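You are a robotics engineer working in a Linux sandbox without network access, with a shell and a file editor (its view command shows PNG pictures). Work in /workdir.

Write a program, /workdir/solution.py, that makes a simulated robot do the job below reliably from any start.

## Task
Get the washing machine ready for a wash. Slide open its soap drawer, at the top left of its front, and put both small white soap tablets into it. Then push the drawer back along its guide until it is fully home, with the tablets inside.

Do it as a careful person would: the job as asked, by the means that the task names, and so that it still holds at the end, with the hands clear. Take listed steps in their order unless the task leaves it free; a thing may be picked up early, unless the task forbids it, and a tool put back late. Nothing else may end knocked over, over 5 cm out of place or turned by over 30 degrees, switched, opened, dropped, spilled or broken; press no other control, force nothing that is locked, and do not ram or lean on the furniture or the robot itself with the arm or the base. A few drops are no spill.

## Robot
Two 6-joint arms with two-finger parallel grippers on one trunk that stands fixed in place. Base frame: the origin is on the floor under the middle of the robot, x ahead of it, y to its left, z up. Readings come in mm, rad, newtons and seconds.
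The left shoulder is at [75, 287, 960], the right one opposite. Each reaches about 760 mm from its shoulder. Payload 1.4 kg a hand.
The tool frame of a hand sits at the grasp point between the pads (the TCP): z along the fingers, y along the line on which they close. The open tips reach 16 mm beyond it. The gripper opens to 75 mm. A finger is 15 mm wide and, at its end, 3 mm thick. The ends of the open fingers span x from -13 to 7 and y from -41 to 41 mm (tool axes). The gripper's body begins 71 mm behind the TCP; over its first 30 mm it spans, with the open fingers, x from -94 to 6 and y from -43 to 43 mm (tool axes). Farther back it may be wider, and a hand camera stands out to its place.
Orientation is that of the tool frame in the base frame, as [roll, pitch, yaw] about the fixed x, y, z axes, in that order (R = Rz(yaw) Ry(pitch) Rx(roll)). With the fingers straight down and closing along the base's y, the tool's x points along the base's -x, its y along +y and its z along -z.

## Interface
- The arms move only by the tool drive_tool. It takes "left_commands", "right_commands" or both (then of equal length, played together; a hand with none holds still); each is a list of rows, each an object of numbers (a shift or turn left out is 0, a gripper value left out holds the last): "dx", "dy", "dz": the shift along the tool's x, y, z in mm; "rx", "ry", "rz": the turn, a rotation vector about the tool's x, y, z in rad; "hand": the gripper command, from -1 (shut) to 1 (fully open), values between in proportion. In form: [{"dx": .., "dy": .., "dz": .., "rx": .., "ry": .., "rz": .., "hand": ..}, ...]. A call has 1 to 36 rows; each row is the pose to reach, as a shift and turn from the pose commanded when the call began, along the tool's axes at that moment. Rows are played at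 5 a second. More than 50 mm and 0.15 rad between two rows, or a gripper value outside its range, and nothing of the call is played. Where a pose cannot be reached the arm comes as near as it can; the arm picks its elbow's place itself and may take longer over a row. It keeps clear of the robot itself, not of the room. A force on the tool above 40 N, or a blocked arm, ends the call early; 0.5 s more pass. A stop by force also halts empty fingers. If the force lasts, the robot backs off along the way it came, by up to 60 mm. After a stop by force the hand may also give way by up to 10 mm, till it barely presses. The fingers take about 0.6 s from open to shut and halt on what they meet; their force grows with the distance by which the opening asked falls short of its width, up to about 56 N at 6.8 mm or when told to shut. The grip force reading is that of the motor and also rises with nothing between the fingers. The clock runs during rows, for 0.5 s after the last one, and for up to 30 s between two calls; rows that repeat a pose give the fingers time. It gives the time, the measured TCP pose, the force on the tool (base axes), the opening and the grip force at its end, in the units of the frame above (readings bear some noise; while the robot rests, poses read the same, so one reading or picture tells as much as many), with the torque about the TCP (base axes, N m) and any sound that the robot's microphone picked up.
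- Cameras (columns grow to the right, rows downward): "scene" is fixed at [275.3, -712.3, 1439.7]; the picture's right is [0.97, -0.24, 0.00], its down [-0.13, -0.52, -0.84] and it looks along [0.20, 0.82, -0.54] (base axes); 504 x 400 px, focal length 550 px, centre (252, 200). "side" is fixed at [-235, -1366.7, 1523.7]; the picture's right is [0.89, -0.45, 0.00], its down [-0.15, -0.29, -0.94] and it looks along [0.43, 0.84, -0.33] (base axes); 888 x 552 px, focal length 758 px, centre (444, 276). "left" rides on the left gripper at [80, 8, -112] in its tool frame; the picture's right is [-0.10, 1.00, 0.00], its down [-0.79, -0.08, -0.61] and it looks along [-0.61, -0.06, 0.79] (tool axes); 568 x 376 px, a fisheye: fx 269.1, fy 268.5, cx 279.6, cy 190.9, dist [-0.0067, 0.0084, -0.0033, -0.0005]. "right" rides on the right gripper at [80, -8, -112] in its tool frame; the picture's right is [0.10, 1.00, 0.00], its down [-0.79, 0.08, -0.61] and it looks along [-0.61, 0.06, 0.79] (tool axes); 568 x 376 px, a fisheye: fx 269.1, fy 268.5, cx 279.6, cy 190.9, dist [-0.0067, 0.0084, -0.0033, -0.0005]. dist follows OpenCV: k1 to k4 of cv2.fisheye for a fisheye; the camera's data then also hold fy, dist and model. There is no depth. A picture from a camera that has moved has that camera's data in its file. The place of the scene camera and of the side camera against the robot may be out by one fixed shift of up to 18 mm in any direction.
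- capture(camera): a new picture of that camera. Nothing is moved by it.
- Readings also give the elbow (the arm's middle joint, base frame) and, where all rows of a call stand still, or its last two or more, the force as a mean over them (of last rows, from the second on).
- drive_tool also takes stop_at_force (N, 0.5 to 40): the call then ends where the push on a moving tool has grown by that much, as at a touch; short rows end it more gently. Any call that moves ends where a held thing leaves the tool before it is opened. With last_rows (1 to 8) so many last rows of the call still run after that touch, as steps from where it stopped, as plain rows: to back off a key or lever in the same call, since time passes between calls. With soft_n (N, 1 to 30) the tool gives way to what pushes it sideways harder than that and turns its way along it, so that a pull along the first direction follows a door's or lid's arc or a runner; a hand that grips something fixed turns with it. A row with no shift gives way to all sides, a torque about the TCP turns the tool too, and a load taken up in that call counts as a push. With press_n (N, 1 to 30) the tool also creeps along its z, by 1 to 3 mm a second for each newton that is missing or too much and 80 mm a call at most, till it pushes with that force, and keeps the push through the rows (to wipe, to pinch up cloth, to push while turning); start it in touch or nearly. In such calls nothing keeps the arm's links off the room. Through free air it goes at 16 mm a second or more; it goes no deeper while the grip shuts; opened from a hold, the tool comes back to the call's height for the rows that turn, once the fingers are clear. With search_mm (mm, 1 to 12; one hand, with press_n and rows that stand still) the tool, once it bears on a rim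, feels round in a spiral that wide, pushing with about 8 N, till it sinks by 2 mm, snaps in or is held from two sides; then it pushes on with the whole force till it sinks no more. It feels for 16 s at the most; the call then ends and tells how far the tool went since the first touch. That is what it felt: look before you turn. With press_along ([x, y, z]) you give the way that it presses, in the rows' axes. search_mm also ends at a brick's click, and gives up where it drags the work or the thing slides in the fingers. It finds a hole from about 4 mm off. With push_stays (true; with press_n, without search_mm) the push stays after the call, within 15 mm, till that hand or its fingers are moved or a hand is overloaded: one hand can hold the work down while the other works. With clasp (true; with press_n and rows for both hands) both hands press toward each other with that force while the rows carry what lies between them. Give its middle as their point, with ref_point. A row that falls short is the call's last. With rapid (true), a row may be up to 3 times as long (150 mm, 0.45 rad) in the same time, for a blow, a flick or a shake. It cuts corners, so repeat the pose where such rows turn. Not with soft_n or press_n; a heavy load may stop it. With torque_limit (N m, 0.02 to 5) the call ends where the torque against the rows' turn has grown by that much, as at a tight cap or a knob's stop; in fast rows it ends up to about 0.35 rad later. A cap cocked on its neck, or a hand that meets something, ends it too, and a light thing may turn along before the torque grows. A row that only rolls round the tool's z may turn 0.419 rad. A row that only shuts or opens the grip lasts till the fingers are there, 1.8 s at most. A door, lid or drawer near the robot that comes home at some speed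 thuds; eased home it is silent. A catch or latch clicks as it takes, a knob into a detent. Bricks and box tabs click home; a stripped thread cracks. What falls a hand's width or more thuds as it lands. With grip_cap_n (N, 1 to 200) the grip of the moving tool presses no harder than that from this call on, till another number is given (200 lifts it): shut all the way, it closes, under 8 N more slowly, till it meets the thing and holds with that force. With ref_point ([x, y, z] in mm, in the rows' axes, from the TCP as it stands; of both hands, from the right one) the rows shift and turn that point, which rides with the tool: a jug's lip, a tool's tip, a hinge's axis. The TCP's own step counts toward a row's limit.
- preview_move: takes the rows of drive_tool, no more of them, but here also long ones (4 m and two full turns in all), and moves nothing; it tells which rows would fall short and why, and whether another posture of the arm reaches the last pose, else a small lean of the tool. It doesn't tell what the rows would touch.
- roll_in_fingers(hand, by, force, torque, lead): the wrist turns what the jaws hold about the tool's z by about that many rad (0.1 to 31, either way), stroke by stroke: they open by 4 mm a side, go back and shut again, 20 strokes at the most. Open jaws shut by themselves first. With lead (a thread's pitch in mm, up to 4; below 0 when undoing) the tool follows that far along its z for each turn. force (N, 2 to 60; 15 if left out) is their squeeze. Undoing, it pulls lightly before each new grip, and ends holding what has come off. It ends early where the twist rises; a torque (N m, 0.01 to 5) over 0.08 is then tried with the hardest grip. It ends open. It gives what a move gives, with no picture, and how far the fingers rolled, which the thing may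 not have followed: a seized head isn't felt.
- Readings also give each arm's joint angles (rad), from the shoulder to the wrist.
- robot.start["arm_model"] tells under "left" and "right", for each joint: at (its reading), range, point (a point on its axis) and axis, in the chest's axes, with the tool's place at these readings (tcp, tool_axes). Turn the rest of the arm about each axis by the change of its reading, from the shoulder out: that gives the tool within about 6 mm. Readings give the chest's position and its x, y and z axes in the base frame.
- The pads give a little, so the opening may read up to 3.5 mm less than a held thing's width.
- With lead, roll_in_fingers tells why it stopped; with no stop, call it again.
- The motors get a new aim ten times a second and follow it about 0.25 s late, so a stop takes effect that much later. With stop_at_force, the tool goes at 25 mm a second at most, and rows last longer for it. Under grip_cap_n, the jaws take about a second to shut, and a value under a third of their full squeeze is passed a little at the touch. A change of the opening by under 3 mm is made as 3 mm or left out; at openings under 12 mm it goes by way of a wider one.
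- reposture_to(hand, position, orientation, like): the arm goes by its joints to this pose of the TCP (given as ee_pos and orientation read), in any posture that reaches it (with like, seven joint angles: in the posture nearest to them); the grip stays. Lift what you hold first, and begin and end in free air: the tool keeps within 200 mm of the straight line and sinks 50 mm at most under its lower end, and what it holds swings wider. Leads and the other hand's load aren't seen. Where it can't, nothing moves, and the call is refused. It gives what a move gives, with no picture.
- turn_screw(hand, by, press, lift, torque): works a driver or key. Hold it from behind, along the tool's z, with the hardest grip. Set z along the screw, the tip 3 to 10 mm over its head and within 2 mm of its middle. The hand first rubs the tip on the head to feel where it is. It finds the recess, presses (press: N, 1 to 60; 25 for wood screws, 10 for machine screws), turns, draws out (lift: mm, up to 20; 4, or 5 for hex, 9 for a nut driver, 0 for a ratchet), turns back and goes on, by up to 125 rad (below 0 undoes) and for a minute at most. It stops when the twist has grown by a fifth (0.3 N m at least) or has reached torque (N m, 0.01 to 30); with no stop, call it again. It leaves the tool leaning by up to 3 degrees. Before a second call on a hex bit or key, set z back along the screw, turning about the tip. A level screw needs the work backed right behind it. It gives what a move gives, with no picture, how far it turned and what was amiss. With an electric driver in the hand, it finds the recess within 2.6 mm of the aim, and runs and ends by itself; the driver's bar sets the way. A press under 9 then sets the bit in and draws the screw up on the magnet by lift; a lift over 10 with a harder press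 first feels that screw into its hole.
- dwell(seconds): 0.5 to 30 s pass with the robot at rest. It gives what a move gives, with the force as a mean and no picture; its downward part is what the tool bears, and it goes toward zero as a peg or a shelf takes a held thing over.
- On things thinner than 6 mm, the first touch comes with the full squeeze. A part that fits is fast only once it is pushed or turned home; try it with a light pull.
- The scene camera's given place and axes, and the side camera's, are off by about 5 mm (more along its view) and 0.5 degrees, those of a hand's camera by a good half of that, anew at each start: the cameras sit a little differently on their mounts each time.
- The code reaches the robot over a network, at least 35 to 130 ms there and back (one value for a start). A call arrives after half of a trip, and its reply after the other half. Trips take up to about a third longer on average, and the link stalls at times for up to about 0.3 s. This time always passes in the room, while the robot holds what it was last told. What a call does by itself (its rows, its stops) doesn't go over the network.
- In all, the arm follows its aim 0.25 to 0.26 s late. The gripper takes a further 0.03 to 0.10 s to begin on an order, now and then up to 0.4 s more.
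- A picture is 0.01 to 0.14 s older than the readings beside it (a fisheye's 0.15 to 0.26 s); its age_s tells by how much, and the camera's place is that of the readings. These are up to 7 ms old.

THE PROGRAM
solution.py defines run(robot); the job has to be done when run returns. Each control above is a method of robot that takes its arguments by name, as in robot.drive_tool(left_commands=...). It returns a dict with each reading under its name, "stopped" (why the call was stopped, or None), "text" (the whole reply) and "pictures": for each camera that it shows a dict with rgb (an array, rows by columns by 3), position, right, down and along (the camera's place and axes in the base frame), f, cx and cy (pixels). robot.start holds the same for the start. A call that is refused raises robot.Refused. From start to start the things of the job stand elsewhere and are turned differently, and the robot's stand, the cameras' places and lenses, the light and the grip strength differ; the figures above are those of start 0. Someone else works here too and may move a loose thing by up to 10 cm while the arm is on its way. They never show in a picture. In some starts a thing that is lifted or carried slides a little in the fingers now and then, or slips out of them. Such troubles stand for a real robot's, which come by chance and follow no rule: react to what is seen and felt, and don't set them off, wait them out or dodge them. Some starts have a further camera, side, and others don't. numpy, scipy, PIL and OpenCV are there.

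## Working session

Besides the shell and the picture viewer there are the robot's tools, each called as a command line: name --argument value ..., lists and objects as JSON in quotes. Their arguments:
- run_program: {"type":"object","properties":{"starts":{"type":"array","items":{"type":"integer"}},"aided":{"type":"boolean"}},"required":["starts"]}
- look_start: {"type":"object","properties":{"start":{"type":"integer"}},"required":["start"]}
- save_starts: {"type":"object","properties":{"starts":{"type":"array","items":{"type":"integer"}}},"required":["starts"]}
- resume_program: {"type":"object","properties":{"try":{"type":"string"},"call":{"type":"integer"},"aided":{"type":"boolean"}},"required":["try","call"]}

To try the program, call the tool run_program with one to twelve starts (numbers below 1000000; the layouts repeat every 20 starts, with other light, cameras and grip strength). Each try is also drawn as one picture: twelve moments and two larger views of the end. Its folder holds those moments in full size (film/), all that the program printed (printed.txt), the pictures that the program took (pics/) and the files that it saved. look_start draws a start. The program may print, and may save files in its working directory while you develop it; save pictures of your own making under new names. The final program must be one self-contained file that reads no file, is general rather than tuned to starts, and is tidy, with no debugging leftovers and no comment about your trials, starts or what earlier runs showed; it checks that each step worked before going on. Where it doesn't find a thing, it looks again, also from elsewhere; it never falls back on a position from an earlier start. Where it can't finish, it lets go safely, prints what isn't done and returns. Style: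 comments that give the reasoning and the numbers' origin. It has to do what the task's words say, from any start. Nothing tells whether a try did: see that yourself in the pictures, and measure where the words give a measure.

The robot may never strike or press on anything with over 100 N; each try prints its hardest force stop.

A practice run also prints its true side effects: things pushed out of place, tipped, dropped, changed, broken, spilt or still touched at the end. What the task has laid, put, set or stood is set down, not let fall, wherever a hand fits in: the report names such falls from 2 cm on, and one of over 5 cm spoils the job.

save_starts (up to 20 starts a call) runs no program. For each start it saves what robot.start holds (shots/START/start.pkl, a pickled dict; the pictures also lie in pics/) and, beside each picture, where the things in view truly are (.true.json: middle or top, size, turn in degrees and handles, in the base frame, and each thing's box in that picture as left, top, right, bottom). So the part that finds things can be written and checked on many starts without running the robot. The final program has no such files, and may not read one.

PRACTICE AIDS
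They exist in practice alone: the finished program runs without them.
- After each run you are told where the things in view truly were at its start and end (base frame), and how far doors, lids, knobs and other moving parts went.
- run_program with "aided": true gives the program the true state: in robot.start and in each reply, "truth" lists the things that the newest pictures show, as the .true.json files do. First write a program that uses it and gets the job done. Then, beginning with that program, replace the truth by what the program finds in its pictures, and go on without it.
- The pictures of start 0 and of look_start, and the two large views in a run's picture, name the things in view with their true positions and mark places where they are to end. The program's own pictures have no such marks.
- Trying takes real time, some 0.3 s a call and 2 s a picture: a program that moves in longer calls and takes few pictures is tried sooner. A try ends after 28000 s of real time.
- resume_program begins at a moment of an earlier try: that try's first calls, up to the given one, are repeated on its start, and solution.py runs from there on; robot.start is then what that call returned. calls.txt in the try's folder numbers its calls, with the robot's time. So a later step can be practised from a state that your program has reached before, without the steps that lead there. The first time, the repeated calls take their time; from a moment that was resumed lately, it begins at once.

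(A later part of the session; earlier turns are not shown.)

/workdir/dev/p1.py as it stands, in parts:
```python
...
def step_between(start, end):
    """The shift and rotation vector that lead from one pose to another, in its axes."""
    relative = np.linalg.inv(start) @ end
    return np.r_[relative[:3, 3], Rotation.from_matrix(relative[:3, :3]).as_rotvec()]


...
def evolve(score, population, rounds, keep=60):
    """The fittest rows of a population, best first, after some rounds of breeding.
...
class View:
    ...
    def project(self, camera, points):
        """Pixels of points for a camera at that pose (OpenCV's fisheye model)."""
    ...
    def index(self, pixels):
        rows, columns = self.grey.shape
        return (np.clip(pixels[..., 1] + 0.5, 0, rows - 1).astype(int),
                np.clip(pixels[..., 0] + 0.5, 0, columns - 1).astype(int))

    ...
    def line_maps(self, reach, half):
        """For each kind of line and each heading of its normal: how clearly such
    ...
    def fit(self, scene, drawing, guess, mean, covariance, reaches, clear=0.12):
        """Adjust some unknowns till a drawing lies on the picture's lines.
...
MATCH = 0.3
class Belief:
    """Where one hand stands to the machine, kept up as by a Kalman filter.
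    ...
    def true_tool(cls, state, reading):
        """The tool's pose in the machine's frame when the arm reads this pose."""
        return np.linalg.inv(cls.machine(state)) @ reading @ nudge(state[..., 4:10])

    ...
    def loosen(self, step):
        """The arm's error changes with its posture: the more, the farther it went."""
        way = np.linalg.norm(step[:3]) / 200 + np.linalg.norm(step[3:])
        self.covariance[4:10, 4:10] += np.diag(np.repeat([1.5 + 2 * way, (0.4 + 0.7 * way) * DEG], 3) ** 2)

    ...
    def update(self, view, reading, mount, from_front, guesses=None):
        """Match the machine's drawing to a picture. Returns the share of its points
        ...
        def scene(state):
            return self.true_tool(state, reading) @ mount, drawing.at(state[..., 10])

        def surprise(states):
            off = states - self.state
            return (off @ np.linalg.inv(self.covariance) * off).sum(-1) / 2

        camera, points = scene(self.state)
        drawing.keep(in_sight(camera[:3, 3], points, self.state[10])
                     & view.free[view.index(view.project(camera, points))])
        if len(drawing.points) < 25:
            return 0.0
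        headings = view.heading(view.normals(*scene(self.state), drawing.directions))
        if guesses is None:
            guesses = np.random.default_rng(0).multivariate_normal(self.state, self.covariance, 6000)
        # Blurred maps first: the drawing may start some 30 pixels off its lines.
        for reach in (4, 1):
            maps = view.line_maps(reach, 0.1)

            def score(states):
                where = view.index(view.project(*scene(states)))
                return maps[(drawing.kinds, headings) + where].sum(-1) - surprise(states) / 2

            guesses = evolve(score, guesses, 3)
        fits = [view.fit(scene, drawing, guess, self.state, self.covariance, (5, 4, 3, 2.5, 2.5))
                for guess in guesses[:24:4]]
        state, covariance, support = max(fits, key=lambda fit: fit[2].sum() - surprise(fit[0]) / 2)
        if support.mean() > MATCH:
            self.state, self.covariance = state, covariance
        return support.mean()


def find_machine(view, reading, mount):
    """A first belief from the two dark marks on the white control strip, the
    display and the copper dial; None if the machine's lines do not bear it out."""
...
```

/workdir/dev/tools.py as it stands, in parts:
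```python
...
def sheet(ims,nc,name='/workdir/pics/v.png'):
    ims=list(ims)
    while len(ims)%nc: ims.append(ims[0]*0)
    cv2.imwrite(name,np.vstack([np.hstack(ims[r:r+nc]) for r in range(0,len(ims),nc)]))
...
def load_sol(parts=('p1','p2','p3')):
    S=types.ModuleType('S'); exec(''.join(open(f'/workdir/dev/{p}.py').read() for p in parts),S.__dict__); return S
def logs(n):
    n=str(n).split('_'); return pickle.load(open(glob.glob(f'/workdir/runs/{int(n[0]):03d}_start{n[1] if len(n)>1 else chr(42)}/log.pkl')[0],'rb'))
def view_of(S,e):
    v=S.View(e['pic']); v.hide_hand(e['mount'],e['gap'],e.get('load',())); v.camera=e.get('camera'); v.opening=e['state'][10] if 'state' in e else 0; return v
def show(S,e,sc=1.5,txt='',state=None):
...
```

run_program --starts '[312,313,314,315,316,317,318,319,322,330,323,331]'

```text
start 312: the program ran to its end; ended at 191 s after 110 calls; force stops 0; side effects: none; picture: runs/026_start312/film.png
truly, at the start (base frame, mm): washing machine soap drawer middle [631.0, -157.0, 770.0], slid to 0.0 (shut 0.0, open 200.0); dishwasher tablet middle [629.0, -130.0, 857.0], turned 151.0 degrees; dishwasher tablet middle [582.0, -180.0, 857.0], turned -40.0 degrees; washing machine start button middle [261.0, -409.0, 760.0], slid to -0.0 (shut 0.0, open 2.0); washing machine power button middle [335.0, -335.0, 760.0], slid to -0.0 (shut 0.0, open 2.0); bread board middle [240.0, 424.0, 1165.0], turned -45.0 degrees; washing machine program dial middle [439.0, -220.0, 776.0], turned to -0.0 degrees (shut 0.0, open 315.0); face cloth middle [617.0, -403.0, 853.0], its own corners [[395.0, -401.0, 853.0], [607.0, -616.0, 853.0], [827.0, -407.0, 853.0], [615.0, -192.0, 853.0]], 100% lying open; powder crock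 middle [608.0, -707.0, 900.0], turned -135.0 degrees
truly, at the end (base frame, mm): washing machine soap drawer middle [631.0, -157.0, 770.0], slid to 0.0 (shut 0.0, open 200.0); dishwasher tablet middle [658.0, -121.0, 748.0], turned -135.0 degrees; dishwasher tablet middle [691.0, -152.0, 748.0], turned 45.0 degrees; washing machine program dial middle [439.0, -220.0, 776.0], turned to -0.0 degrees (shut 0.0, open 315.0); washing machine power button middle [335.0, -335.0, 760.0], slid to -0.0 (shut 0.0, open 2.0); washing machine start button middle [261.0, -409.0, 760.0], slid to -0.0 (shut 0.0, open 2.0); face cloth middle [617.0, -403.0, 853.0], its own corners [[395.0, -401.0, 853.0], [607.0, -616.0, 853.0], [827.0, -407.0, 853.0], [615.0, -192.0, 853.0]], 100% lying open
truly, parts that move: washing machine soap drawer slides from 0 (shut) to 200 (open) mm: 0 at the start, 0 to 196.4 on the way, 0 at the end; washing machine start button slides from 0 (shut) to 2 (open) mm: -0 at the start, -0 to -0 on the way, -0 at the end; washing machine power button slides from 0 (shut) to 2 (open) mm: -0 at the start, -0 to -0 on the way, -0 at the end; washing machine program dial turns from 0 (shut) to 315 (open) degrees: -0 at the start, -0 to -0 on the way, -0 at the end; washing machine door turns from 0 (shut) to 130 (open) degrees: 0 at the start, 0 to 0 on the way, 0 at the end
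Done: both tablets are in the drawer, and it is home.
calls 110 looks 18 real 581s low matches []

start 313: the program ran to its end; ended at 173 s after 98 calls; force stops 0; side effects: none; picture: runs/026_start313/film.png
truly, at the start (base frame, mm): washing machine soap drawer middle [702.0, -156.0, 770.0], slid to 0.0 (shut 0.0, open 200.0); dishwasher tablet middle [705.0, -139.0, 857.0], turned -121.0 degrees; dishwasher tablet middle [607.0, -225.0, 857.0], turned -79.0 degrees; washing machine power button middle [406.0, -335.0, 760.0], slid to -0.0 (shut 0.0, open 2.0); washing machine program dial middle [510.0, -219.0, 776.0], turned to -0.0 degrees (shut 0.0, open 315.0); washing machine start button middle [332.0, -409.0, 760.0], slid to -0.0 (shut 0.0, open 2.0); bread board middle [311.0, 424.0, 1165.0], turned -45.0 degrees
truly, at the end (base frame, mm): washing machine soap drawer middle [702.0, -156.0, 770.0], slid to 0.0 (shut 0.0, open 200.0); dishwasher tablet middle [729.0, -122.0, 748.0], turned -139.0 degrees; dishwasher tablet middle [760.0, -157.0, 748.0], turned -50.0 degrees; washing machine program dial middle [510.0, -219.0, 776.0], turned to -0.0 degrees (shut 0.0, open 315.0); washing machine power button middle [406.0, -335.0, 760.0], slid to -0.0 (shut 0.0, open 2.0); washing machine start button middle [332.0, -409.0, 760.0], slid to -0.0 (shut 0.0, open 2.0); face cloth middle [687.0, -403.0, 853.0], its own corners [[466.0, -401.0, 853.0], [678.0, -616.0, 853.0], [898.0, -407.0, 853.0], [686.0, -192.0, 853.0]], 100% lying open
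truly, parts that move: washing machine soap drawer slides from 0 (shut) to 200 (open) mm: 0 at the start, 0 to 199.3 on the way, 0 at the end; washing machine power button slides from 0 (shut) to 2 (open) mm: -0 at the start, -0 to -0 on the way, -0 at the end; washing machine program dial turns from 0 (shut) to 315 (open) degrees: -0 at the start, -0 to -0 on the way, -0 at the end; washing machine start button slides from 0 (shut) to 2 (open) mm: -0 at the start, -0 to -0 on the way, -0 at the end; washing machine door turns from 0 (shut) to 130 (open) degrees: 0 at the start, 0 to 0 on the way, 0 at the end
Done: both tablets are in the drawer, and it is home.
calls 98 looks 15 real 527s low matches []

start 314: the program ran to its end; ended at 184 s after 108 calls; force stops 0; side effects: none; picture: runs/026_start314/film.png
truly, at the start (base frame, mm): washing machine soap drawer middle [631.0, -156.0, 770.0], slid to 0.0 (shut 0.0, open 200.0); dishwasher tablet middle [615.0, -134.0, 857.0], turned -45.0 degrees; dishwasher tablet middle [567.0, -161.0, 857.0], turned 69.0 degrees; washing machine program dial middle [439.0, -219.0, 776.0], turned to -0.0 degrees (shut 0.0, open 315.0); washing machine power button middle [335.0, -335.0, 760.0], slid to -0.0 (shut 0.0, open 2.0); washing machine start button middle [261.0, -409.0, 760.0], slid to -0.0 (shut 0.0, open 2.0); bread board middle [240.0, 424.0, 1165.0], turned -45.0 degrees; face cloth middle [617.0, -403.0, 853.0], its own corners [[395.0, -401.0, 853.0], [607.0, -616.0, 853.0], [828.0, -407.0, 853.0], [615.0, -192.0, 853.0]], 100% lying open
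truly, at the end (base frame, mm): washing machine soap drawer middle [631.0, -156.0, 770.0], slid to 0.0 (shut 0.0, open 200.0); dishwasher tablet middle [652.0, -120.0, 748.0], turned 49.0 degrees; dishwasher tablet middle [691.0, -149.0, 748.0], turned 45.0 degrees; washing machine program dial middle [439.0, -219.0, 776.0], turned to -0.0 degrees (shut 0.0, open 315.0); washing machine power button middle [335.0, -335.0, 760.0], slid to -0.0 (shut 0.0, open 2.0); washing machine start button middle [261.0, -409.0, 760.0], slid to -0.0 (shut 0.0, open 2.0); face cloth middle [617.0, -403.0, 853.0], its own corners [[395.0, -401.0, 853.0], [607.0, -616.0, 853.0], [828.0, -407.0, 853.0], [615.0, -192.0, 853.0]], 100% lying open
truly, parts that move: washing machine soap drawer slides from 0 (shut) to 200 (open) mm: 0 at the start, 0 to 197.9 on the way, 0 at the end; washing machine program dial turns from 0 (shut) to 315 (open) degrees: -0 at the start, -0 to -0 on the way, -0 at the end; washing machine power button slides from 0 (shut) to 2 (open) mm: -0 at the start, -0 to -0 on the way, -0 at the end; washing machine start button slides from 0 (shut) to 2 (open) mm: -0 at the start, -0 to -0 on the way, -0 at the end; washing machine door turns from 0 (shut) to 130 (open) degrees: 0 at the start, 0 to 0 on the way, 0 at the end
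Done: both tablets are in the drawer, and it is home.
calls 108 looks 15 real 532s low matches []

start 315: the program ran to its end; ended at 184 s after 104 calls; force stops 0; side effects: none; picture: runs/026_start315/film.png
truly, at the start (base frame, mm): washing machine soap drawer middle [667.0, -192.0, 770.0], slid to 0.0 (shut 0.0, open 200.0); dishwasher tablet middle [650.0, -152.0, 857.0], turned 133.0 degrees; dishwasher tablet middle [551.0, -244.0, 857.0], turned 100.0 degrees; bread board middle [274.0, 389.0, 1165.0], turned -44.0 degrees; washing machine power button middle [370.0, -370.0, 760.0], slid to -0.0 (shut 0.0, open 2.0); washing machine program dial middle [474.0, -255.0, 776.0], turned to -0.0 degrees (shut 0.0, open 315.0); washing machine start button middle [296.0, -444.0, 760.0], slid to -0.0 (shut 0.0, open 2.0); face cloth middle [652.0, -438.0, 853.0], its own corners [[430.0, -436.0, 853.0], [643.0, -652.0, 853.0], [863.0, -442.0, 853.0], [651.0, -227.0, 853.0]], 100% lying open
truly, at the end (base frame, mm): washing machine soap drawer middle [667.0, -192.0, 770.0], slid to 0.0 (shut 0.0, open 200.0); dishwasher tablet middle [683.0, -153.0, 748.0], turned -124.0 degrees; dishwasher tablet middle [722.0, -185.0, 748.0], turned 135.0 degrees; washing machine program dial middle [474.0, -255.0, 776.0], turned to -0.0 degrees (shut 0.0, open 315.0); washing machine power button middle [370.0, -370.0, 760.0], slid to -0.0 (shut 0.0, open 2.0); washing machine start button middle [296.0, -444.0, 760.0], slid to -0.0 (shut 0.0, open 2.0); face cloth middle [652.0, -438.0, 853.0], its own corners [[430.0, -436.0, 853.0], [643.0, -652.0, 853.0], [863.0, -442.0, 853.0], [651.0, -227.0, 853.0]], 100% lying open
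truly, parts that move: washing machine soap drawer slides from 0 (shut) to 200 (open) mm: 0 at the start, 0 to 198.7 on the way, 0 at the end; washing machine power button slides from 0 (shut) to 2 (open) mm: -0 at the start, -0 to -0 on the way, -0 at the end; washing machine program dial turns from 0 (shut) to 315 (open) degrees: -0 at the start, -0 to -0 on the way, -0 at the end; washing machine start button slides from 0 (shut) to 2 (open) mm: -0 at the start, -0 to -0 on the way, -0 at the end; washing machine door turns from 0 (shut) to 130 (open) degrees: 0 at the start, 0 to 0 on the way, 0 at the end
Done: both tablets are in the drawer, and it is home.
calls 104 looks 15 real 550s low matches []

start 316: the program ran to its end; ended at 175 s after 97 calls; force stops 0; side effects: none; picture: runs/026_start316/film.png
truly, at the start (base frame, mm): washing machine soap drawer middle [702.0, -156.0, 770.0], slid to 0.0 (shut 0.0, open 200.0); dishwasher tablet middle [688.0, -149.0, 857.0], turned 88.0 degrees; dishwasher tablet middle [641.0, -178.0, 857.0], turned 171.0 degrees; washing machine start button middle [332.0, -409.0, 760.0], slid to -0.0 (shut 0.0, open 2.0); washing machine power button middle [406.0, -335.0, 760.0], slid to -0.0 (shut 0.0, open 2.0); bread board middle [311.0, 424.0, 1165.0], turned -45.0 degrees; washing machine program dial middle [510.0, -219.0, 776.0], turned to -0.0 degrees (shut 0.0, open 315.0)
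truly, at the end (base frame, mm): washing machine soap drawer middle [702.0, -156.0, 770.0], slid to 0.0 (shut 0.0, open 200.0); dishwasher tablet middle [754.0, -159.0, 748.0], turned 128.0 degrees; dishwasher tablet middle [725.0, -121.0, 748.0], turned -135.0 degrees; washing machine program dial middle [510.0, -219.0, 776.0], turned to -0.0 degrees (shut 0.0, open 315.0); washing machine power button middle [406.0, -335.0, 760.0], slid to -0.0 (shut 0.0, open 2.0); washing machine start button middle [332.0, -409.0, 760.0], slid to -0.0 (shut 0.0, open 2.0); face cloth middle [687.0, -403.0, 853.0], its own corners [[466.0, -401.0, 853.0], [678.0, -616.0, 853.0], [898.0, -407.0, 853.0], [686.0, -192.0, 853.0]], 100% lying open
truly, parts that move: washing machine soap drawer slides from 0 (shut) to 200 (open) mm: 0 at the start, 0 to 198.5 on the way, 0 at the end; washing machine start button slides from 0 (shut) to 2 (open) mm: -0 at the start, -0 to -0 on the way, -0 at the end; washing machine power button slides from 0 (shut) to 2 (open) mm: -0 at the start, -0 to -0 on the way, -0 at the end; washing machine program dial turns from 0 (shut) to 315 (open) degrees: -0 at the start, -0 to -0 on the way, -0 at the end; washing machine door turns from 0 (shut) to 130 (open) degrees: 0 at the start, 0 to 0 on the way, 0 at the end
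Done: both tablets are in the drawer, and it is home.
calls 97 looks 15 real 505s low matches []

start 317: the program ran to its end; ended at 172 s after 96 calls; force stops 0; side effects: none; picture: runs/026_start317/film.png
truly, at the start (base frame, mm): washing machine soap drawer middle [737.0, -121.0, 770.0], slid to 0.0 (shut 0.0, open 200.0); dishwasher tablet middle [709.0, -84.0, 857.0], turned -8.0 degrees; dishwasher tablet middle [643.0, -174.0, 857.0], turned -141.0 degrees; washing machine power button middle [441.0, -299.0, 760.0], slid to -0.0 (shut 0.0, open 2.0); washing machine program dial middle [545.0, -184.0, 776.0], turned to -0.0 degrees (shut 0.0, open 315.0); washing machine start button middle [367.0, -374.0, 760.0], slid to -0.0 (shut 0.0, open 2.0); bread board middle [346.0, 460.0, 1165.0], turned -45.0 degrees
truly, at the end (base frame, mm): washing machine soap drawer middle [737.0, -121.0, 770.0], slid to 0.0 (shut 0.0, open 200.0); dishwasher tablet middle [772.0, -89.0, 748.0], turned 45.0 degrees; dishwasher tablet middle [796.0, -121.0, 753.0], turned -146.0 degrees; washing machine program dial middle [545.0, -184.0, 776.0], turned to -0.0 degrees (shut 0.0, open 315.0); washing machine power button middle [441.0, -299.0, 760.0], slid to -0.0 (shut 0.0, open 2.0); washing machine start button middle [367.0, -374.0, 760.0], slid to -0.0 (shut 0.0, open 2.0); face cloth middle [723.0, -368.0, 853.0], its own corners [[501.0, -365.0, 853.0], [713.0, -581.0, 853.0], [934.0, -372.0, 853.0], [721.0, -156.0, 853.0]], 100% lying open
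truly, parts that move: washing machine soap drawer slides from 0 (shut) to 200 (open) mm: 0 at the start, 0 to 198.2 on the way, 0 at the end; washing machine power button slides from 0 (shut) to 2 (open) mm: -0 at the start, -0 to -0 on the way, -0 at the end; washing machine program dial turns from 0 (shut) to 315 (open) degrees: -0 at the start, -0 to -0 on the way, -0 at the end; washing machine start button slides from 0 (shut) to 2 (open) mm: -0 at the start, -0 to -0 on the way, -0 at the end; washing machine door turns from 0 (shut) to 130 (open) degrees: 0 at the start, 0 to 0 on the way, 0 at the end
Done: both tablets are in the drawer, and it is home.
calls 96 looks 16 real 503s low matches ['8:0.38']

start 318: the program ran to its end; ended at 176 s after 103 calls; force stops 0; side effects: none; picture: runs/026_start318/film.png
truly, at the start (base frame, mm): washing machine soap drawer middle [702.0, -157.0, 770.0], slid to 0.0 (shut 0.0, open 200.0); dishwasher tablet middle [652.0, -129.0, 857.0], turned 125.0 degrees; dishwasher tablet middle [564.0, -239.0, 857.0], turned -24.0 degrees; washing machine power button middle [406.0, -335.0, 760.0], slid to -0.0 (shut 0.0, open 2.0); washing machine program dial middle [510.0, -220.0, 776.0], turned to -0.0 degrees (shut 0.0, open 315.0); washing machine start button middle [331.0, -409.0, 760.0], slid to -0.0 (shut 0.0, open 2.0); bread board middle [311.0, 424.0, 1165.0], turned -45.0 degrees; face cloth middle [687.0, -403.0, 853.0], its own corners [[465.0, -401.0, 853.0], [678.0, -616.0, 853.0], [898.0, -407.0, 853.0], [686.0, -192.0, 853.0]], 100% lying open
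truly, at the end (base frame, mm): washing machine soap drawer middle [702.0, -157.0, 770.0], slid to 0.0 (shut 0.0, open 200.0); dishwasher tablet middle [740.0, -130.0, 748.0], turned 133.0 degrees; dishwasher tablet middle [771.0, -163.0, 748.0], turned 46.0 degrees; washing machine program dial middle [510.0, -220.0, 776.0], turned to -0.0 degrees (shut 0.0, open 315.0); washing machine power button middle [406.0, -335.0, 760.0], slid to -0.0 (shut 0.0, open 2.0); washing machine start button middle [331.0, -409.0, 760.0], slid to -0.0 (shut 0.0, open 2.0); face cloth middle [687.0, -403.0, 853.0], its own corners [[465.0, -401.0, 853.0], [678.0, -616.0, 853.0], [898.0, -407.0, 853.0], [686.0, -192.0, 853.0]], 100% lying open
truly, parts that move: washing machine soap drawer slides from 0 (shut) to 200 (open) mm: 0 at the start, 0 to 193.6 on the way, 0 at the end; washing machine power button slides from 0 (shut) to 2 (open) mm: -0 at the start, -0 to -0 on the way, -0 at the end; washing machine program dial turns from 0 (shut) to 315 (open) degrees: -0 at the start, -0 to -0 on the way, -0 at the end; washing machine start button slides from 0 (shut) to 2 (open) mm: -0 at the start, -0 to -0 on the way, -0 at the end; washing machine door turns from 0 (shut) to 130 (open) degrees: 0 at the start, 0 to 0 on the way, 0 at the end
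Done: both tablets are in the drawer, and it is home.
calls 103 looks 15 real 534s low matches ['3:0.42']

start 319: the program ran to its end; ended at 182 s after 104 calls; force stops 0; side effects: none; picture: runs/026_start319/film.png
truly, at the start (base frame, mm): washing machine soap drawer middle [667.0, -192.0, 770.0], slid to 0.0 (shut 0.0, open 200.0); dishwasher tablet middle [663.0, -177.0, 857.0], turned 131.0 degrees; dishwasher tablet middle [585.0, -237.0, 857.0], turned 12.0 degrees; bread board middle [275.0, 389.0, 1165.0], turned -45.0 degrees; washing machine start button middle [296.0, -444.0, 760.0], slid to -0.0 (shut 0.0, open 2.0); washing machine power button middle [370.0, -370.0, 760.0], slid to -0.0 (shut 0.0, open 2.0); washing machine program dial middle [474.0, -255.0, 776.0], turned to -0.0 degrees (shut 0.0, open 315.0)
truly, at the end (base frame, mm): washing machine soap drawer middle [667.0, -192.0, 770.0], slid to 0.0 (shut 0.0, open 200.0); dishwasher tablet middle [696.0, -161.0, 748.0], turned 136.0 degrees; dishwasher tablet middle [729.0, -198.0, 748.0], turned 42.0 degrees; washing machine program dial middle [474.0, -255.0, 776.0], turned to -0.0 degrees (shut 0.0, open 315.0); washing machine power button middle [370.0, -370.0, 760.0], slid to -0.0 (shut 0.0, open 2.0); washing machine start button middle [296.0, -444.0, 760.0], slid to -0.0 (shut 0.0, open 2.0); face cloth middle [652.0, -438.0, 853.0], its own corners [[430.0, -436.0, 853.0], [643.0, -652.0, 853.0], [863.0, -442.0, 853.0], [651.0, -227.0, 853.0]], 100% lying open
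truly, parts that move: washing machine soap drawer slides from 0 (shut) to 200 (open) mm: 0 at the start, 0 to 198.6 on the way, 0 at the end; washing machine start button slides from 0 (shut) to 2 (open) mm: -0 at the start, -0 to -0 on the way, -0 at the end; washing machine power button slides from 0 (shut) to 2 (open) mm: -0 at the start, -0 to -0 on the way, -0 at the end; washing machine program dial turns from 0 (shut) to 315 (open) degrees: -0 at the start, -0 to -0 on the way, -0 at the end; washing machine door turns from 0 (shut) to 130 (open) degrees: 0 at the start, 0 to 0 on the way, 0 at the end
Done: both tablets are in the drawer, and it is home.
calls 104 looks 15 real 565s low matches []

start 322: the program ran to its end; ended at 164 s after 92 calls; force stops 0; side effects: none; picture: runs/026_start322/film.png
truly, at the start (base frame, mm): washing machine soap drawer middle [773.0, -156.0, 770.0], slid to 0.0 (shut 0.0, open 200.0); dishwasher tablet middle [735.0, -135.0, 857.0], turned 10.0 degrees; dishwasher tablet middle [663.0, -207.0, 857.0], turned 119.0 degrees; washing machine power button middle [477.0, -335.0, 760.0], slid to -0.0 (shut 0.0, open 2.0); washing machine program dial middle [580.0, -219.0, 776.0], turned to -0.0 degrees (shut 0.0, open 315.0); washing machine start button middle [402.0, -409.0, 760.0], slid to -0.0 (shut 0.0, open 2.0); bread board middle [381.0, 424.0, 1165.0], turned -45.0 degrees
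truly, at the end (base frame, mm): washing machine soap drawer middle [773.0, -156.0, 770.0], slid to 0.0 (shut 0.0, open 200.0); dishwasher tablet middle [810.0, -119.0, 748.0], turned 41.0 degrees; dishwasher tablet middle [837.0, -155.0, 748.0], turned 131.0 degrees; washing machine program dial middle [580.0, -219.0, 776.0], turned to -0.0 degrees (shut 0.0, open 315.0); washing machine power button middle [477.0, -335.0, 760.0], slid to -0.0 (shut 0.0, open 2.0); washing machine start button middle [402.0, -409.0, 760.0], slid to -0.0 (shut 0.0, open 2.0); face cloth middle [758.0, -403.0, 853.0], its own corners [[536.0, -401.0, 853.0], [749.0, -616.0, 853.0], [969.0, -407.0, 853.0], [757.0, -192.0, 853.0]], 100% lying open; washing machine door middle [581.0, -230.0, 442.0], turned to 0.0 degrees (shut 0.0, open 130.0)
truly, parts that move: washing machine soap drawer slides from 0 (shut) to 200 (open) mm: 0 at the start, 0 to 198.1 on the way, 0 at the end; washing machine power button slides from 0 (shut) to 2 (open) mm: -0 at the start, -0 to -0 on the way, -0 at the end; washing machine program dial turns from 0 (shut) to 315 (open) degrees: -0 at the start, -0 to -0 on the way, -0 at the end; washing machine start button slides from 0 (shut) to 2 (open) mm: -0 at the start, -0 to -0 on the way, -0 at the end; washing machine door turns from 0 (shut) to 130 (open) degrees: 0 at the start, 0 to 0 on the way, 0 at the end
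Done: both tablets are in the drawer, and it is home.
calls 92 looks 15 real 490s low matches []

start 330: the program ran to its end; ended at 166 s after 94 calls; force stops 0; side effects: none; picture: runs/026_start330/film.png
truly, at the start (base frame, mm): washing machine soap drawer middle [773.0, -156.0, 770.0], slid to 0.0 (shut 0.0, open 200.0); dishwasher tablet middle [723.0, -122.0, 857.0], turned 115.0 degrees; dishwasher tablet middle [677.0, -195.0, 857.0], turned 134.0 degrees; washing machine power button middle [477.0, -335.0, 760.0], slid to -0.0 (shut 0.0, open 2.0); bread board middle [381.0, 424.0, 1165.0], turned -45.0 degrees; washing machine start button middle [402.0, -409.0, 760.0], slid to -0.0 (shut 0.0, open 2.0); washing machine program dial middle [580.0, -219.0, 776.0], turned to -0.0 degrees (shut 0.0, open 315.0)
truly, at the end (base frame, mm): washing machine soap drawer middle [773.0, -156.0, 770.0], slid to 0.0 (shut 0.0, open 200.0); dishwasher tablet middle [810.0, -126.0, 748.0], turned 133.0 degrees; dishwasher tablet middle [835.0, -162.0, 748.0], turned -146.0 degrees; washing machine program dial middle [580.0, -219.0, 776.0], turned to -0.0 degrees (shut 0.0, open 315.0); washing machine power button middle [477.0, -335.0, 760.0], slid to -0.0 (shut 0.0, open 2.0); washing machine start button middle [402.0, -409.0, 760.0], slid to -0.0 (shut 0.0, open 2.0); face cloth middle [758.0, -403.0, 853.0], its own corners [[536.0, -401.0, 853.0], [749.0, -616.0, 853.0], [969.0, -407.0, 853.0], [757.0, -192.0, 853.0]], 100% lying open; washing machine door middle [581.0, -230.0, 442.0], turned to 0.0 degrees (shut 0.0, open 130.0)
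truly, parts that move: washing machine soap drawer slides from 0 (shut) to 200 (open) mm: 0 at the start, 0 to 198.9 on the way, 0 at the end; washing machine power button slides from 0 (shut) to 2 (open) mm: -0 at the start, -0 to -0 on the way, -0 at the end; washing machine start button slides from 0 (shut) to 2 (open) mm: -0 at the start, -0 to -0 on the way, -0 at the end; washing machine program dial turns from 0 (shut) to 315 (open) degrees: -0 at the start, -0 to -0 on the way, -0 at the end; washing machine door turns from 0 (shut) to 130 (open) degrees: 0 at the start, 0 to 0 on the way, 0 at the end
Done: both tablets are in the drawer, and it is home.
calls 94 looks 15 real 496s low matches []

start 323: the program ran to its end; ended at 162 s after 92 calls; force stops 0; side effects: none; picture: runs/026_start323/film.png
truly, at the start (base frame, mm): washing machine soap drawer middle [737.0, -121.0, 770.0], slid to 0.0 (shut 0.0, open 200.0); dishwasher tablet middle [721.0, -99.0, 857.0], turned -45.0 degrees; dishwasher tablet middle [682.0, -125.0, 857.0], turned 75.0 degrees; bread board middle [346.0, 460.0, 1165.0], turned -45.0 degrees; washing machine power button middle [441.0, -299.0, 760.0], slid to -0.0 (shut 0.0, open 2.0); washing machine start button middle [367.0, -374.0, 760.0], slid to -0.0 (shut 0.0, open 2.0); washing machine program dial middle [545.0, -184.0, 776.0], turned to -0.0 degrees (shut 0.0, open 315.0)
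truly, at the end (base frame, mm): washing machine soap drawer middle [737.0, -121.0, 770.0], slid to 0.0 (shut 0.0, open 200.0); dishwasher tablet middle [798.0, -134.0, 748.0], turned -58.0 degrees; dishwasher tablet middle [777.0, -97.0, 748.0], turned 133.0 degrees; washing machine program dial middle [545.0, -184.0, 776.0], turned to -0.0 degrees (shut 0.0, open 315.0); washing machine power button middle [441.0, -299.0, 760.0], slid to -0.0 (shut 0.0, open 2.0); washing machine start button middle [367.0, -374.0, 760.0], slid to -0.0 (shut 0.0, open 2.0); face cloth middle [723.0, -368.0, 853.0], its own corners [[501.0, -365.0, 853.0], [713.0, -581.0, 853.0], [934.0, -372.0, 853.0], [721.0, -156.0, 853.0]], 100% lying open
truly, parts that move: washing machine soap drawer slides from 0 (shut) to 200 (open) mm: 0 at the start, 0 to 197.3 on the way, 0 at the end; washing machine power button slides from 0 (shut) to 2 (open) mm: -0 at the start, -0 to -0 on the way, -0 at the end; washing machine start button slides from 0 (shut) to 2 (open) mm: -0 at the start, -0 to -0 on the way, -0 at the end; washing machine program dial turns from 0 (shut) to 315 (open) degrees: -0 at the start, -0 to -0 on the way, -0 at the end; washing machine door turns from 0 (shut) to 130 (open) degrees: 0 at the start, 0 to 0 on the way, 0 at the end
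Done: both tablets are in the drawer, and it is home.
calls 92 looks 15 real 472s low matches []

start 331: the program ran to its end; ended at 172 s after 97 calls; force stops 0; side effects: none; picture: runs/026_start331/film.png
truly, at the start (base frame, mm): washing machine soap drawer middle [737.0, -121.0, 770.0], slid to 0.0 (shut 0.0, open 200.0); dishwasher tablet middle [742.0, -103.0, 857.0], turned -125.0 degrees; dishwasher tablet middle [682.0, -146.0, 857.0], turned 107.0 degrees; washing machine start button middle [367.0, -374.0, 760.0], slid to -0.0 (shut 0.0, open 2.0); washing machine power button middle [441.0, -300.0, 760.0], slid to -0.0 (shut 0.0, open 2.0); bread board middle [346.0, 459.0, 1165.0], turned -45.0 degrees
truly, at the end (base frame, mm): washing machine soap drawer middle [737.0, -121.0, 770.0], slid to 0.0 (shut 0.0, open 200.0); dishwasher tablet middle [815.0, -133.0, 748.0], turned -58.0 degrees; dishwasher tablet middle [776.0, -94.0, 748.0], turned 132.0 degrees; washing machine program dial middle [545.0, -184.0, 776.0], turned to -0.0 degrees (shut 0.0, open 315.0); washing machine power button middle [441.0, -300.0, 760.0], slid to -0.0 (shut 0.0, open 2.0); washing machine start button middle [367.0, -374.0, 760.0], slid to -0.0 (shut 0.0, open 2.0); face cloth middle [723.0, -368.0, 853.0], its own corners [[501.0, -365.0, 853.0], [713.0, -581.0, 853.0], [933.0, -372.0, 853.0], [721.0, -157.0, 853.0]], 100% lying open
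truly, parts that move: washing machine soap drawer slides from 0 (shut) to 200 (open) mm: 0 at the start, 0 to 194.2 on the way, 0 at the end; washing machine start button slides from 0 (shut) to 2 (open) mm: -0 at the start, -0 to -0 on the way, -0 at the end; washing machine power button slides from 0 (shut) to 2 (open) mm: -0 at the start, -0 to -0 on the way, -0 at the end; washing machine program dial turns from 0 (shut) to 315 (open) degrees: -0 at the start, -0 to -0 on the way, -0 at the end; washing machine door turns from 0 (shut) to 130 (open) degrees: 0 at the start, 0 to 0 on the way, 0 at the end
Done: both tablets are in the drawer, and it is home.
calls 97 looks 15 real 506s low matches ['3:0.45']
```

```bash
cd /workdir/dev; python3 audit.py 26 | cut -c1-260; cat > t28.py <<'E'
from tools import *
S=load_sol(); L=logs('26_317')
idx=[i for i,e in enumerate(L) if e['tag'].startswith('look_from<look_inside')]; print(idx,[(i,e['tag'][:22],round(e.get('match',0),2)) for i,e in enumerate(L)][6:])
sheet([show(S,L[i],0.9,str(i)) for i in (idx+[8])[:4]],2)
E
python3 t28.py;  sed 's/  */ /g' ../runs/026_start317/trace.txt | grep -A12 "LOOK 7" | sed 's/true s.*//; s/lag.* F/F/; s/true \[\]//' | cut -c1-190
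```

```text
start312 handle(29.6) none pick(c0.8 dz-1 gap23.6) rel(z10) pick(c0.0 dz-1 gap23.6) rel(z7) click Fr16 Fshut19
start313 handle(28.7) pick(c2.0 dz1 gap23.4) rel(z23) pick(c1.0 dz-1 gap35.7) rel(z27) click Fr16 Fshut19
start314 handle(29.0) pick(c0.4 dz1 gap23.5) rel(z8) pick(c0.3 dz-2 gap23.5) rel(z4) click Fr14 Fshut24
start315 handle(29.2) pick(c1.1 dz2 gap23.6) rel(z7) pick(c1.3 dz-2 gap35.6) rel(z6) click Fr16 Fshut20
start316 handle(28.6) pick(c0.0 dz-0 gap23.6) rel(z24) pick(c1.4 dz1 gap35.6) rel(z33) click Fr10 Fshut21
start317 handle(28.8) pick(c1.3 dz2 gap23.6) rel(z42) pick(c0.0 dz0 gap23.6) rel(z36) click Fr17 Fshut22
start318 handle(27.4) pick(c1.4 dz-1 gap35.6) rel(z29) pick(c0.0 dz-1 gap23.5) rel(z34) click Fr15 Fshut18
start319 handle(29.4) pick(c1.2 dz-2 gap35.7) rel(z7) pick(c0.3 dz-1 gap23.7) rel(z6) click Fr14 Fshut20
start322 handle(27.3) pick(c1.1 dz2 gap23.5) rel(z40) pick(c1.0 dz1 gap35.7) rel(z45) click Fr15 Fshut24
start323 handle(28.5) pick(c2.0 dz2 gap35.6) rel(z47) pick(c5.3 dz8 gap35.5) rel(z49) click Fr15 Fshut23
start330 handle(27.3) pick(c2.4 dz0 gap35.6) rel(z47) pick(c4.0 dz0 gap23.6) rel(z47) click Fr17 Fshut24
start331 handle(27.4) pick(c1.2 dz1 gap35.6) rel(z44) pick(c7.6 dz3 gap35.8) rel(z43) click Fr16 Fshut30
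[8, 13, 14] [(6, 'approach<pick', np.float64(0.89)), (7, 'deliver<load_tablets', np.float64(0.66)), (8, 'look_from<look_inside', np.float64(0.38)), (9, 'look_from<survey', np.float64(0.82)), (10, 'approach<pick', np.float64(0.77)), (11, 'approach<pick', np.float64(0.81)), (12, 'deliver<load_tablets', np.float64(0.71)), (13, 'look_from<look_inside', np.float64(0.66)), (14, 'look_from<look_inside', np.float64(0.71)), (15, 'look_at_handle<shut_dr', np.float64(0.56))]
31 LOOK 7 r deliver<load_tablets match 0.66 jump [13.9 -3.1 -1.7] [-2. 0.5 4.3] state [ 663. -35.8 6.4 -135. 23.4 -6.4 1.4 -0.1 5.9 1.6 195.7] 
 plan_release [-47.9 -87.2 780.8 179.4 44.9 -1. ] 
32 59s r steer<glide tip [-49. -89.9 836.6] F [7.4 5. 0. ] gap 23.6 15.9 slk 3 104 
33 60s r steer<glide tip [-48.9 -88.5 827.7] F [-3. -2. 2.] gap 23.6 15.7 slk 3 106 
34 62s r steer<glide tip [-46.6 -87.6 801.5] F [-4.2 -2.1 0.4] gap 23.6 15.4 slk 5 111 
35 63s r steer<glide tip [-48.9 -86.4 799.3] F [-3.2 -0.7 1.4] gap 23.6 15.5 slk 6 115 
36 64s r steer<glide tip [-46.5 -87.1 776.1] F [-0.2 -0.7 0.7] gap 23.6 15.3 slk 9 121 
37 66s r steer<deliver tip [-48.2 -87. 780.7] F [-7.5 -4.6 0.3] gap 23.6 15.3 slk 7 118 
38 68s r grip<deliver tip [-50.1 -86. 783.5] F [-0.6 0.1 0.9] gap 35.6 0.1 slk 7 118 
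39 69s r steer<glide tip [-45.5 -88.2 784.5] F [-4.9 -1.7 -0.7] gap 35.6 0.0 slk 6 114 
40 71s r steer<glide tip [-46.8 -86.3 799.5] F [14.5 9.2 -0.4] gap 35.6 0.0 slk 5 110 
41 72s r steer<glide tip [-47.4 -87.8 819.2] F [-2.5 -1.8 -1.7] gap 35.6 0.0 slk 3 106 
42 74s r steer<glide tip [-48. -87.9 829.6] F [-0.5 0. -1.9] gap 35.6 0.0 slk 3 105 
```

View /workdir/pics/v.png

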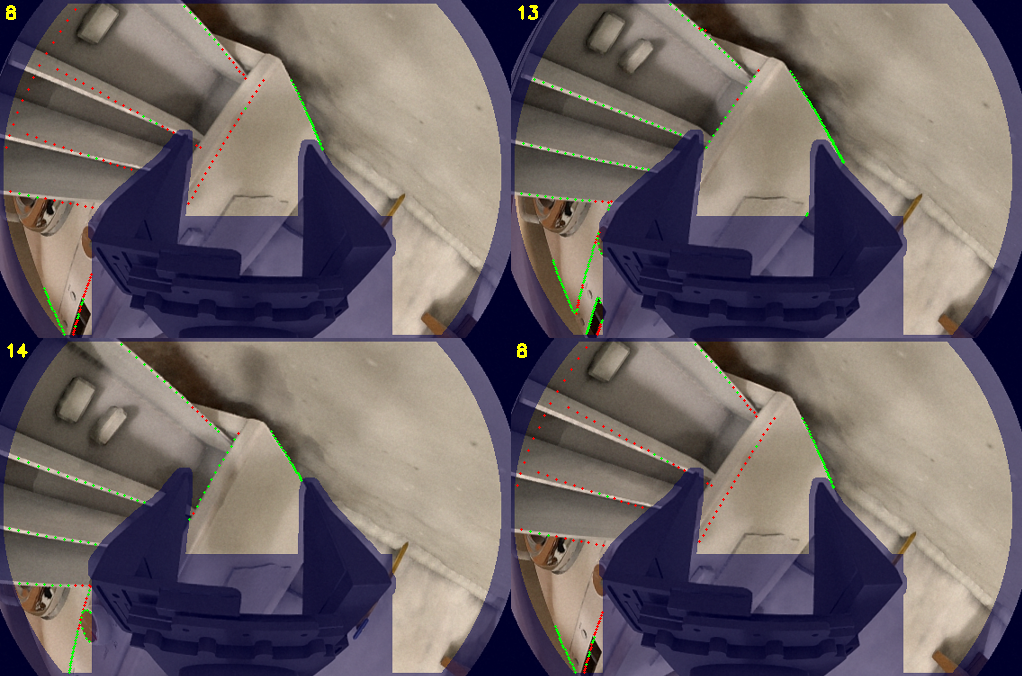

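```bash
cd /workdir/dev; python3 - <<'E'
s=open('p1.py').read()
a=s.index("        if guesses is None:\n"); b=s.index("        if support.mean() > MATCH:")
s=s[:a]+'''        # Blurred maps first: the drawing may start some 30 pixels off its lines.
        maps = [view.line_maps(reach, 0.1) for reach in (4, 1)]

        def search(states):
            for lines in maps:
                states = evolve(lambda some: lines[(drawing.kinds, headings) + view.index(view.project(*scene(some)))]
                                .sum(-1) - surprise(some) / 2, states, 3)
            return [view.fit(scene, drawing, guess, self.state, self.covariance, (5, 4, 3, 2.5, 2.5))
                    for guess in states[:24:4]]

        # A poor match may mean that the arm is farther off than expected: then search wider.
        fits, random = [], np.random.default_rng(0)
        for width in (1, 1.6, 2.2):
            fits += search(random.multivariate_normal(self.state, width ** 2 * self.covariance, 6000)
                           if guesses is None else guesses)
            state, covariance, support = max(fits, key=lambda fit: fit[2].sum() - surprise(fit[0]) / 2)
            if support.mean() > 0.55 or guesses is not None:
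                break
'''+s[b:]
open('p1.py','w').write(s)
E
cat > t29.py <<'E'
from tools import *
import multiprocessing as mp, types
cv2.setNumThreads(1)
S=load_sol(); D=S.DEG
O=types.ModuleType('O'); exec(open('p1_r25.bak').read(),O.__dict__)
def one(n):
    out=[]
    for i,e in enumerate(logs(n)):
        if 'state' not in e or not (e['tag'].startswith('look_from<look_inside') or e['match']<.56 or i==4): continue
        v=view_of(S,e); t0=S.Belief.true_tool(e['state'],e['reading']); r=[]
        for k in (1,1.5):
          for M in (O,S):
            if k==1 and M is O: continue
            st=e['state']+k*(e['prior'][0]-e['state'])
            b=M.Belief(st,np.ones(11)); b.covariance=e['prior'][1].copy(); b.loosen(S.step_between(e['looked'],e['reading']))
            t=time.time(); m=b.update(v,e['reading'],e['mount'],e['side']=='left'); t1=S.Belief.true_tool(b.state,e['reading'])
            r.append((m,np.linalg.norm(t1[:3,3]-t0[:3,3]),time.time()-t))
        out.append((n,i,e['tag'][:18],e['match'],np.array(r)))
    return out
with mp.Pool(2) as P: R=sum(P.map(one,['26_%d'%k for k in (312,313,314,315,316,317,318,319,322,323,330,331)]),[])
np.set_printoptions(precision=2)
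for r in R:
    if r[4][:,1].max()>3: print(r[0],r[1],r[2],'%.2f'%r[3],r[4][:,0],r[4][:,1].round(0))
A=np.array([r[4] for r in R]); print(len(R),'off>6mm',(A[:,:,1]>6).sum(0),'time',A[:,:,2].mean(0),A[:,:,2].max(0))
E
OMP_NUM_THREADS=1 python3 t29.py
```

```text
26_315 8 look_from<look_ins 0.70 [0.7  0.58 0.58] [ 0. 21. 21.]
26_317 8 look_from<look_ins 0.38 [0.69 0.17 0.63] [19. 51. 19.]
26_317 13 look_from<look_ins 0.66 [0.66 0.13 0.59] [ 0. 36. 32.]
26_322 8 look_from<look_ins 0.65 [0.65 0.13 0.58] [ 0. 42. 18.]
26_322 13 look_from<look_ins 0.65 [0.65 0.4  0.68] [0. 6. 2.]
54 off>6mm [1 5 4] time [0.43 0.32 0.46] [0.91 0.4  0.93]
```

```bash
cd /workdir/dev; sed 's/  */ /g' ../runs/026_start323/trace.txt | awk '/LOOK 9 /{p=1} /plan_release/{if(p)exit} p' | sed 's/true s.*//; s/true \[\]//; s/state.*//' | cut -c1-170; cat > t30.py <<'E'
from tools import *
S=load_sol(); L=logs('26_323')
sheet([show(S,L[i],0.9,str(i)) for i in (10,11,12,13)],2)
E
python3 t30.py
```

```text
48 LOOK 9 r look_from<survey match 0.71 jump [ 1.2 8.5 -3.7] [ 1.4 -3.3 -0.4] 
 tablets [([ -0.9, 77.6, 850. , 90. , 56.5])] 
 plan_grasp [ -6.2 79.8 860.1 157.5 56.6 -13.2] cost 7.8 gap 60
 plan_grasp [ -6.2 79.8 860.1 157.5 56.6 -13.2] cost 7.8 gap 60
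49 91s r approach<pick tip [ 58.6 51.4 953.6] lag [-1.3 1.1 8.5] F [-3.4 -0.3 1.4] gap 59.7 0.0 slk 49 121 
50 LOOK 10 r approach<pick match 0.78 jump [-1.6 1.2 5.8] [ 1.4 0.6 -0.5] 
 tablets [([ -2.3, 78.9, 850. , 90. , 56.8])] 
 plan_grasp [ -5.1 81.1 859.4 158.1 55.6 -10.7] cost 7.5 gap 60
51 93s r approach<pick tip [ 15.9 70.8 910. ] lag [-1.8 1. 8.5] F [-9.1 -1.4 -0.3] gap 59.7 0.0 slk 17 114 
52 LOOK 11 r approach<pick match 0.84 jump [-0.5 0.2 -1. ] [-0. -0. -0.1] 
 tablets [([ -5. , 72.5, 850. , 0. , 32. ])] 
 plan_grasp [ -9.4 74.4 858.5 161.2 55.9 -10.7] cost 5.3 gap 48
53 97s r grip<approach tip [ 15.2 71.4 907.6] lag [-1.4 0.9 7.1] F [-3. -0.6 -0.5] gap 47.7 0.0 slk 17 114 
54 98s r steer<glide tip [ 2.4 71.5 891.1] lag [0. 0.3 7.7] F [-8.4 -2. 0. ] gap 47.7 0.0 slk 9 111 
55 100s r steer<glide tip [ -6.6 73.5 880.6] lag [1.1 0.7 7.8] F [7.7 2.3 1.8] gap 47.7 0.1 slk 4 107 
56 101s r steer<glide tip [ -7.3 73.3 871.9] lag [-1. -0.1 9.2] F [-2.4 -1.4 1.5] gap 47.7 0.1 slk 2 107 
57 102s r steer<touch_down tip [ -8.5 73.7 865.7] lag [-2.1 -0.3 8. ] F [-4.1 -0.8 1.4] gap 47.7 0.0 slk 1 107 
58 103s r steer<touch_down tip [-11.2 75.1 864.4] lag [-0.2 0.5 11.6] F [-5.4 -2. 1. ] gap 47.7 0.1 slk 2 110 
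59 104s r steer<touch_down tip [-12.3 75.6 864.8] lag [ 2.8 1.8 16.9] F [-8.6 -1.7 2.1] gap 47.7 0.0 slk 3 111 
60 107s r grip<pick tip [-15.4 78.7 866. ] lag [ 7.3 1.9 17.9] F [6.5 2.3 2.5] gap 35.5 14.8 slk 3 111 
61 109s r withdraw<pick tip [ 2.9 70.8 880.3] lag [ -0.5 -0.9 -10.1] F [8. 1.4 0.2] gap 35.5 15.1 slk 9 111 
```

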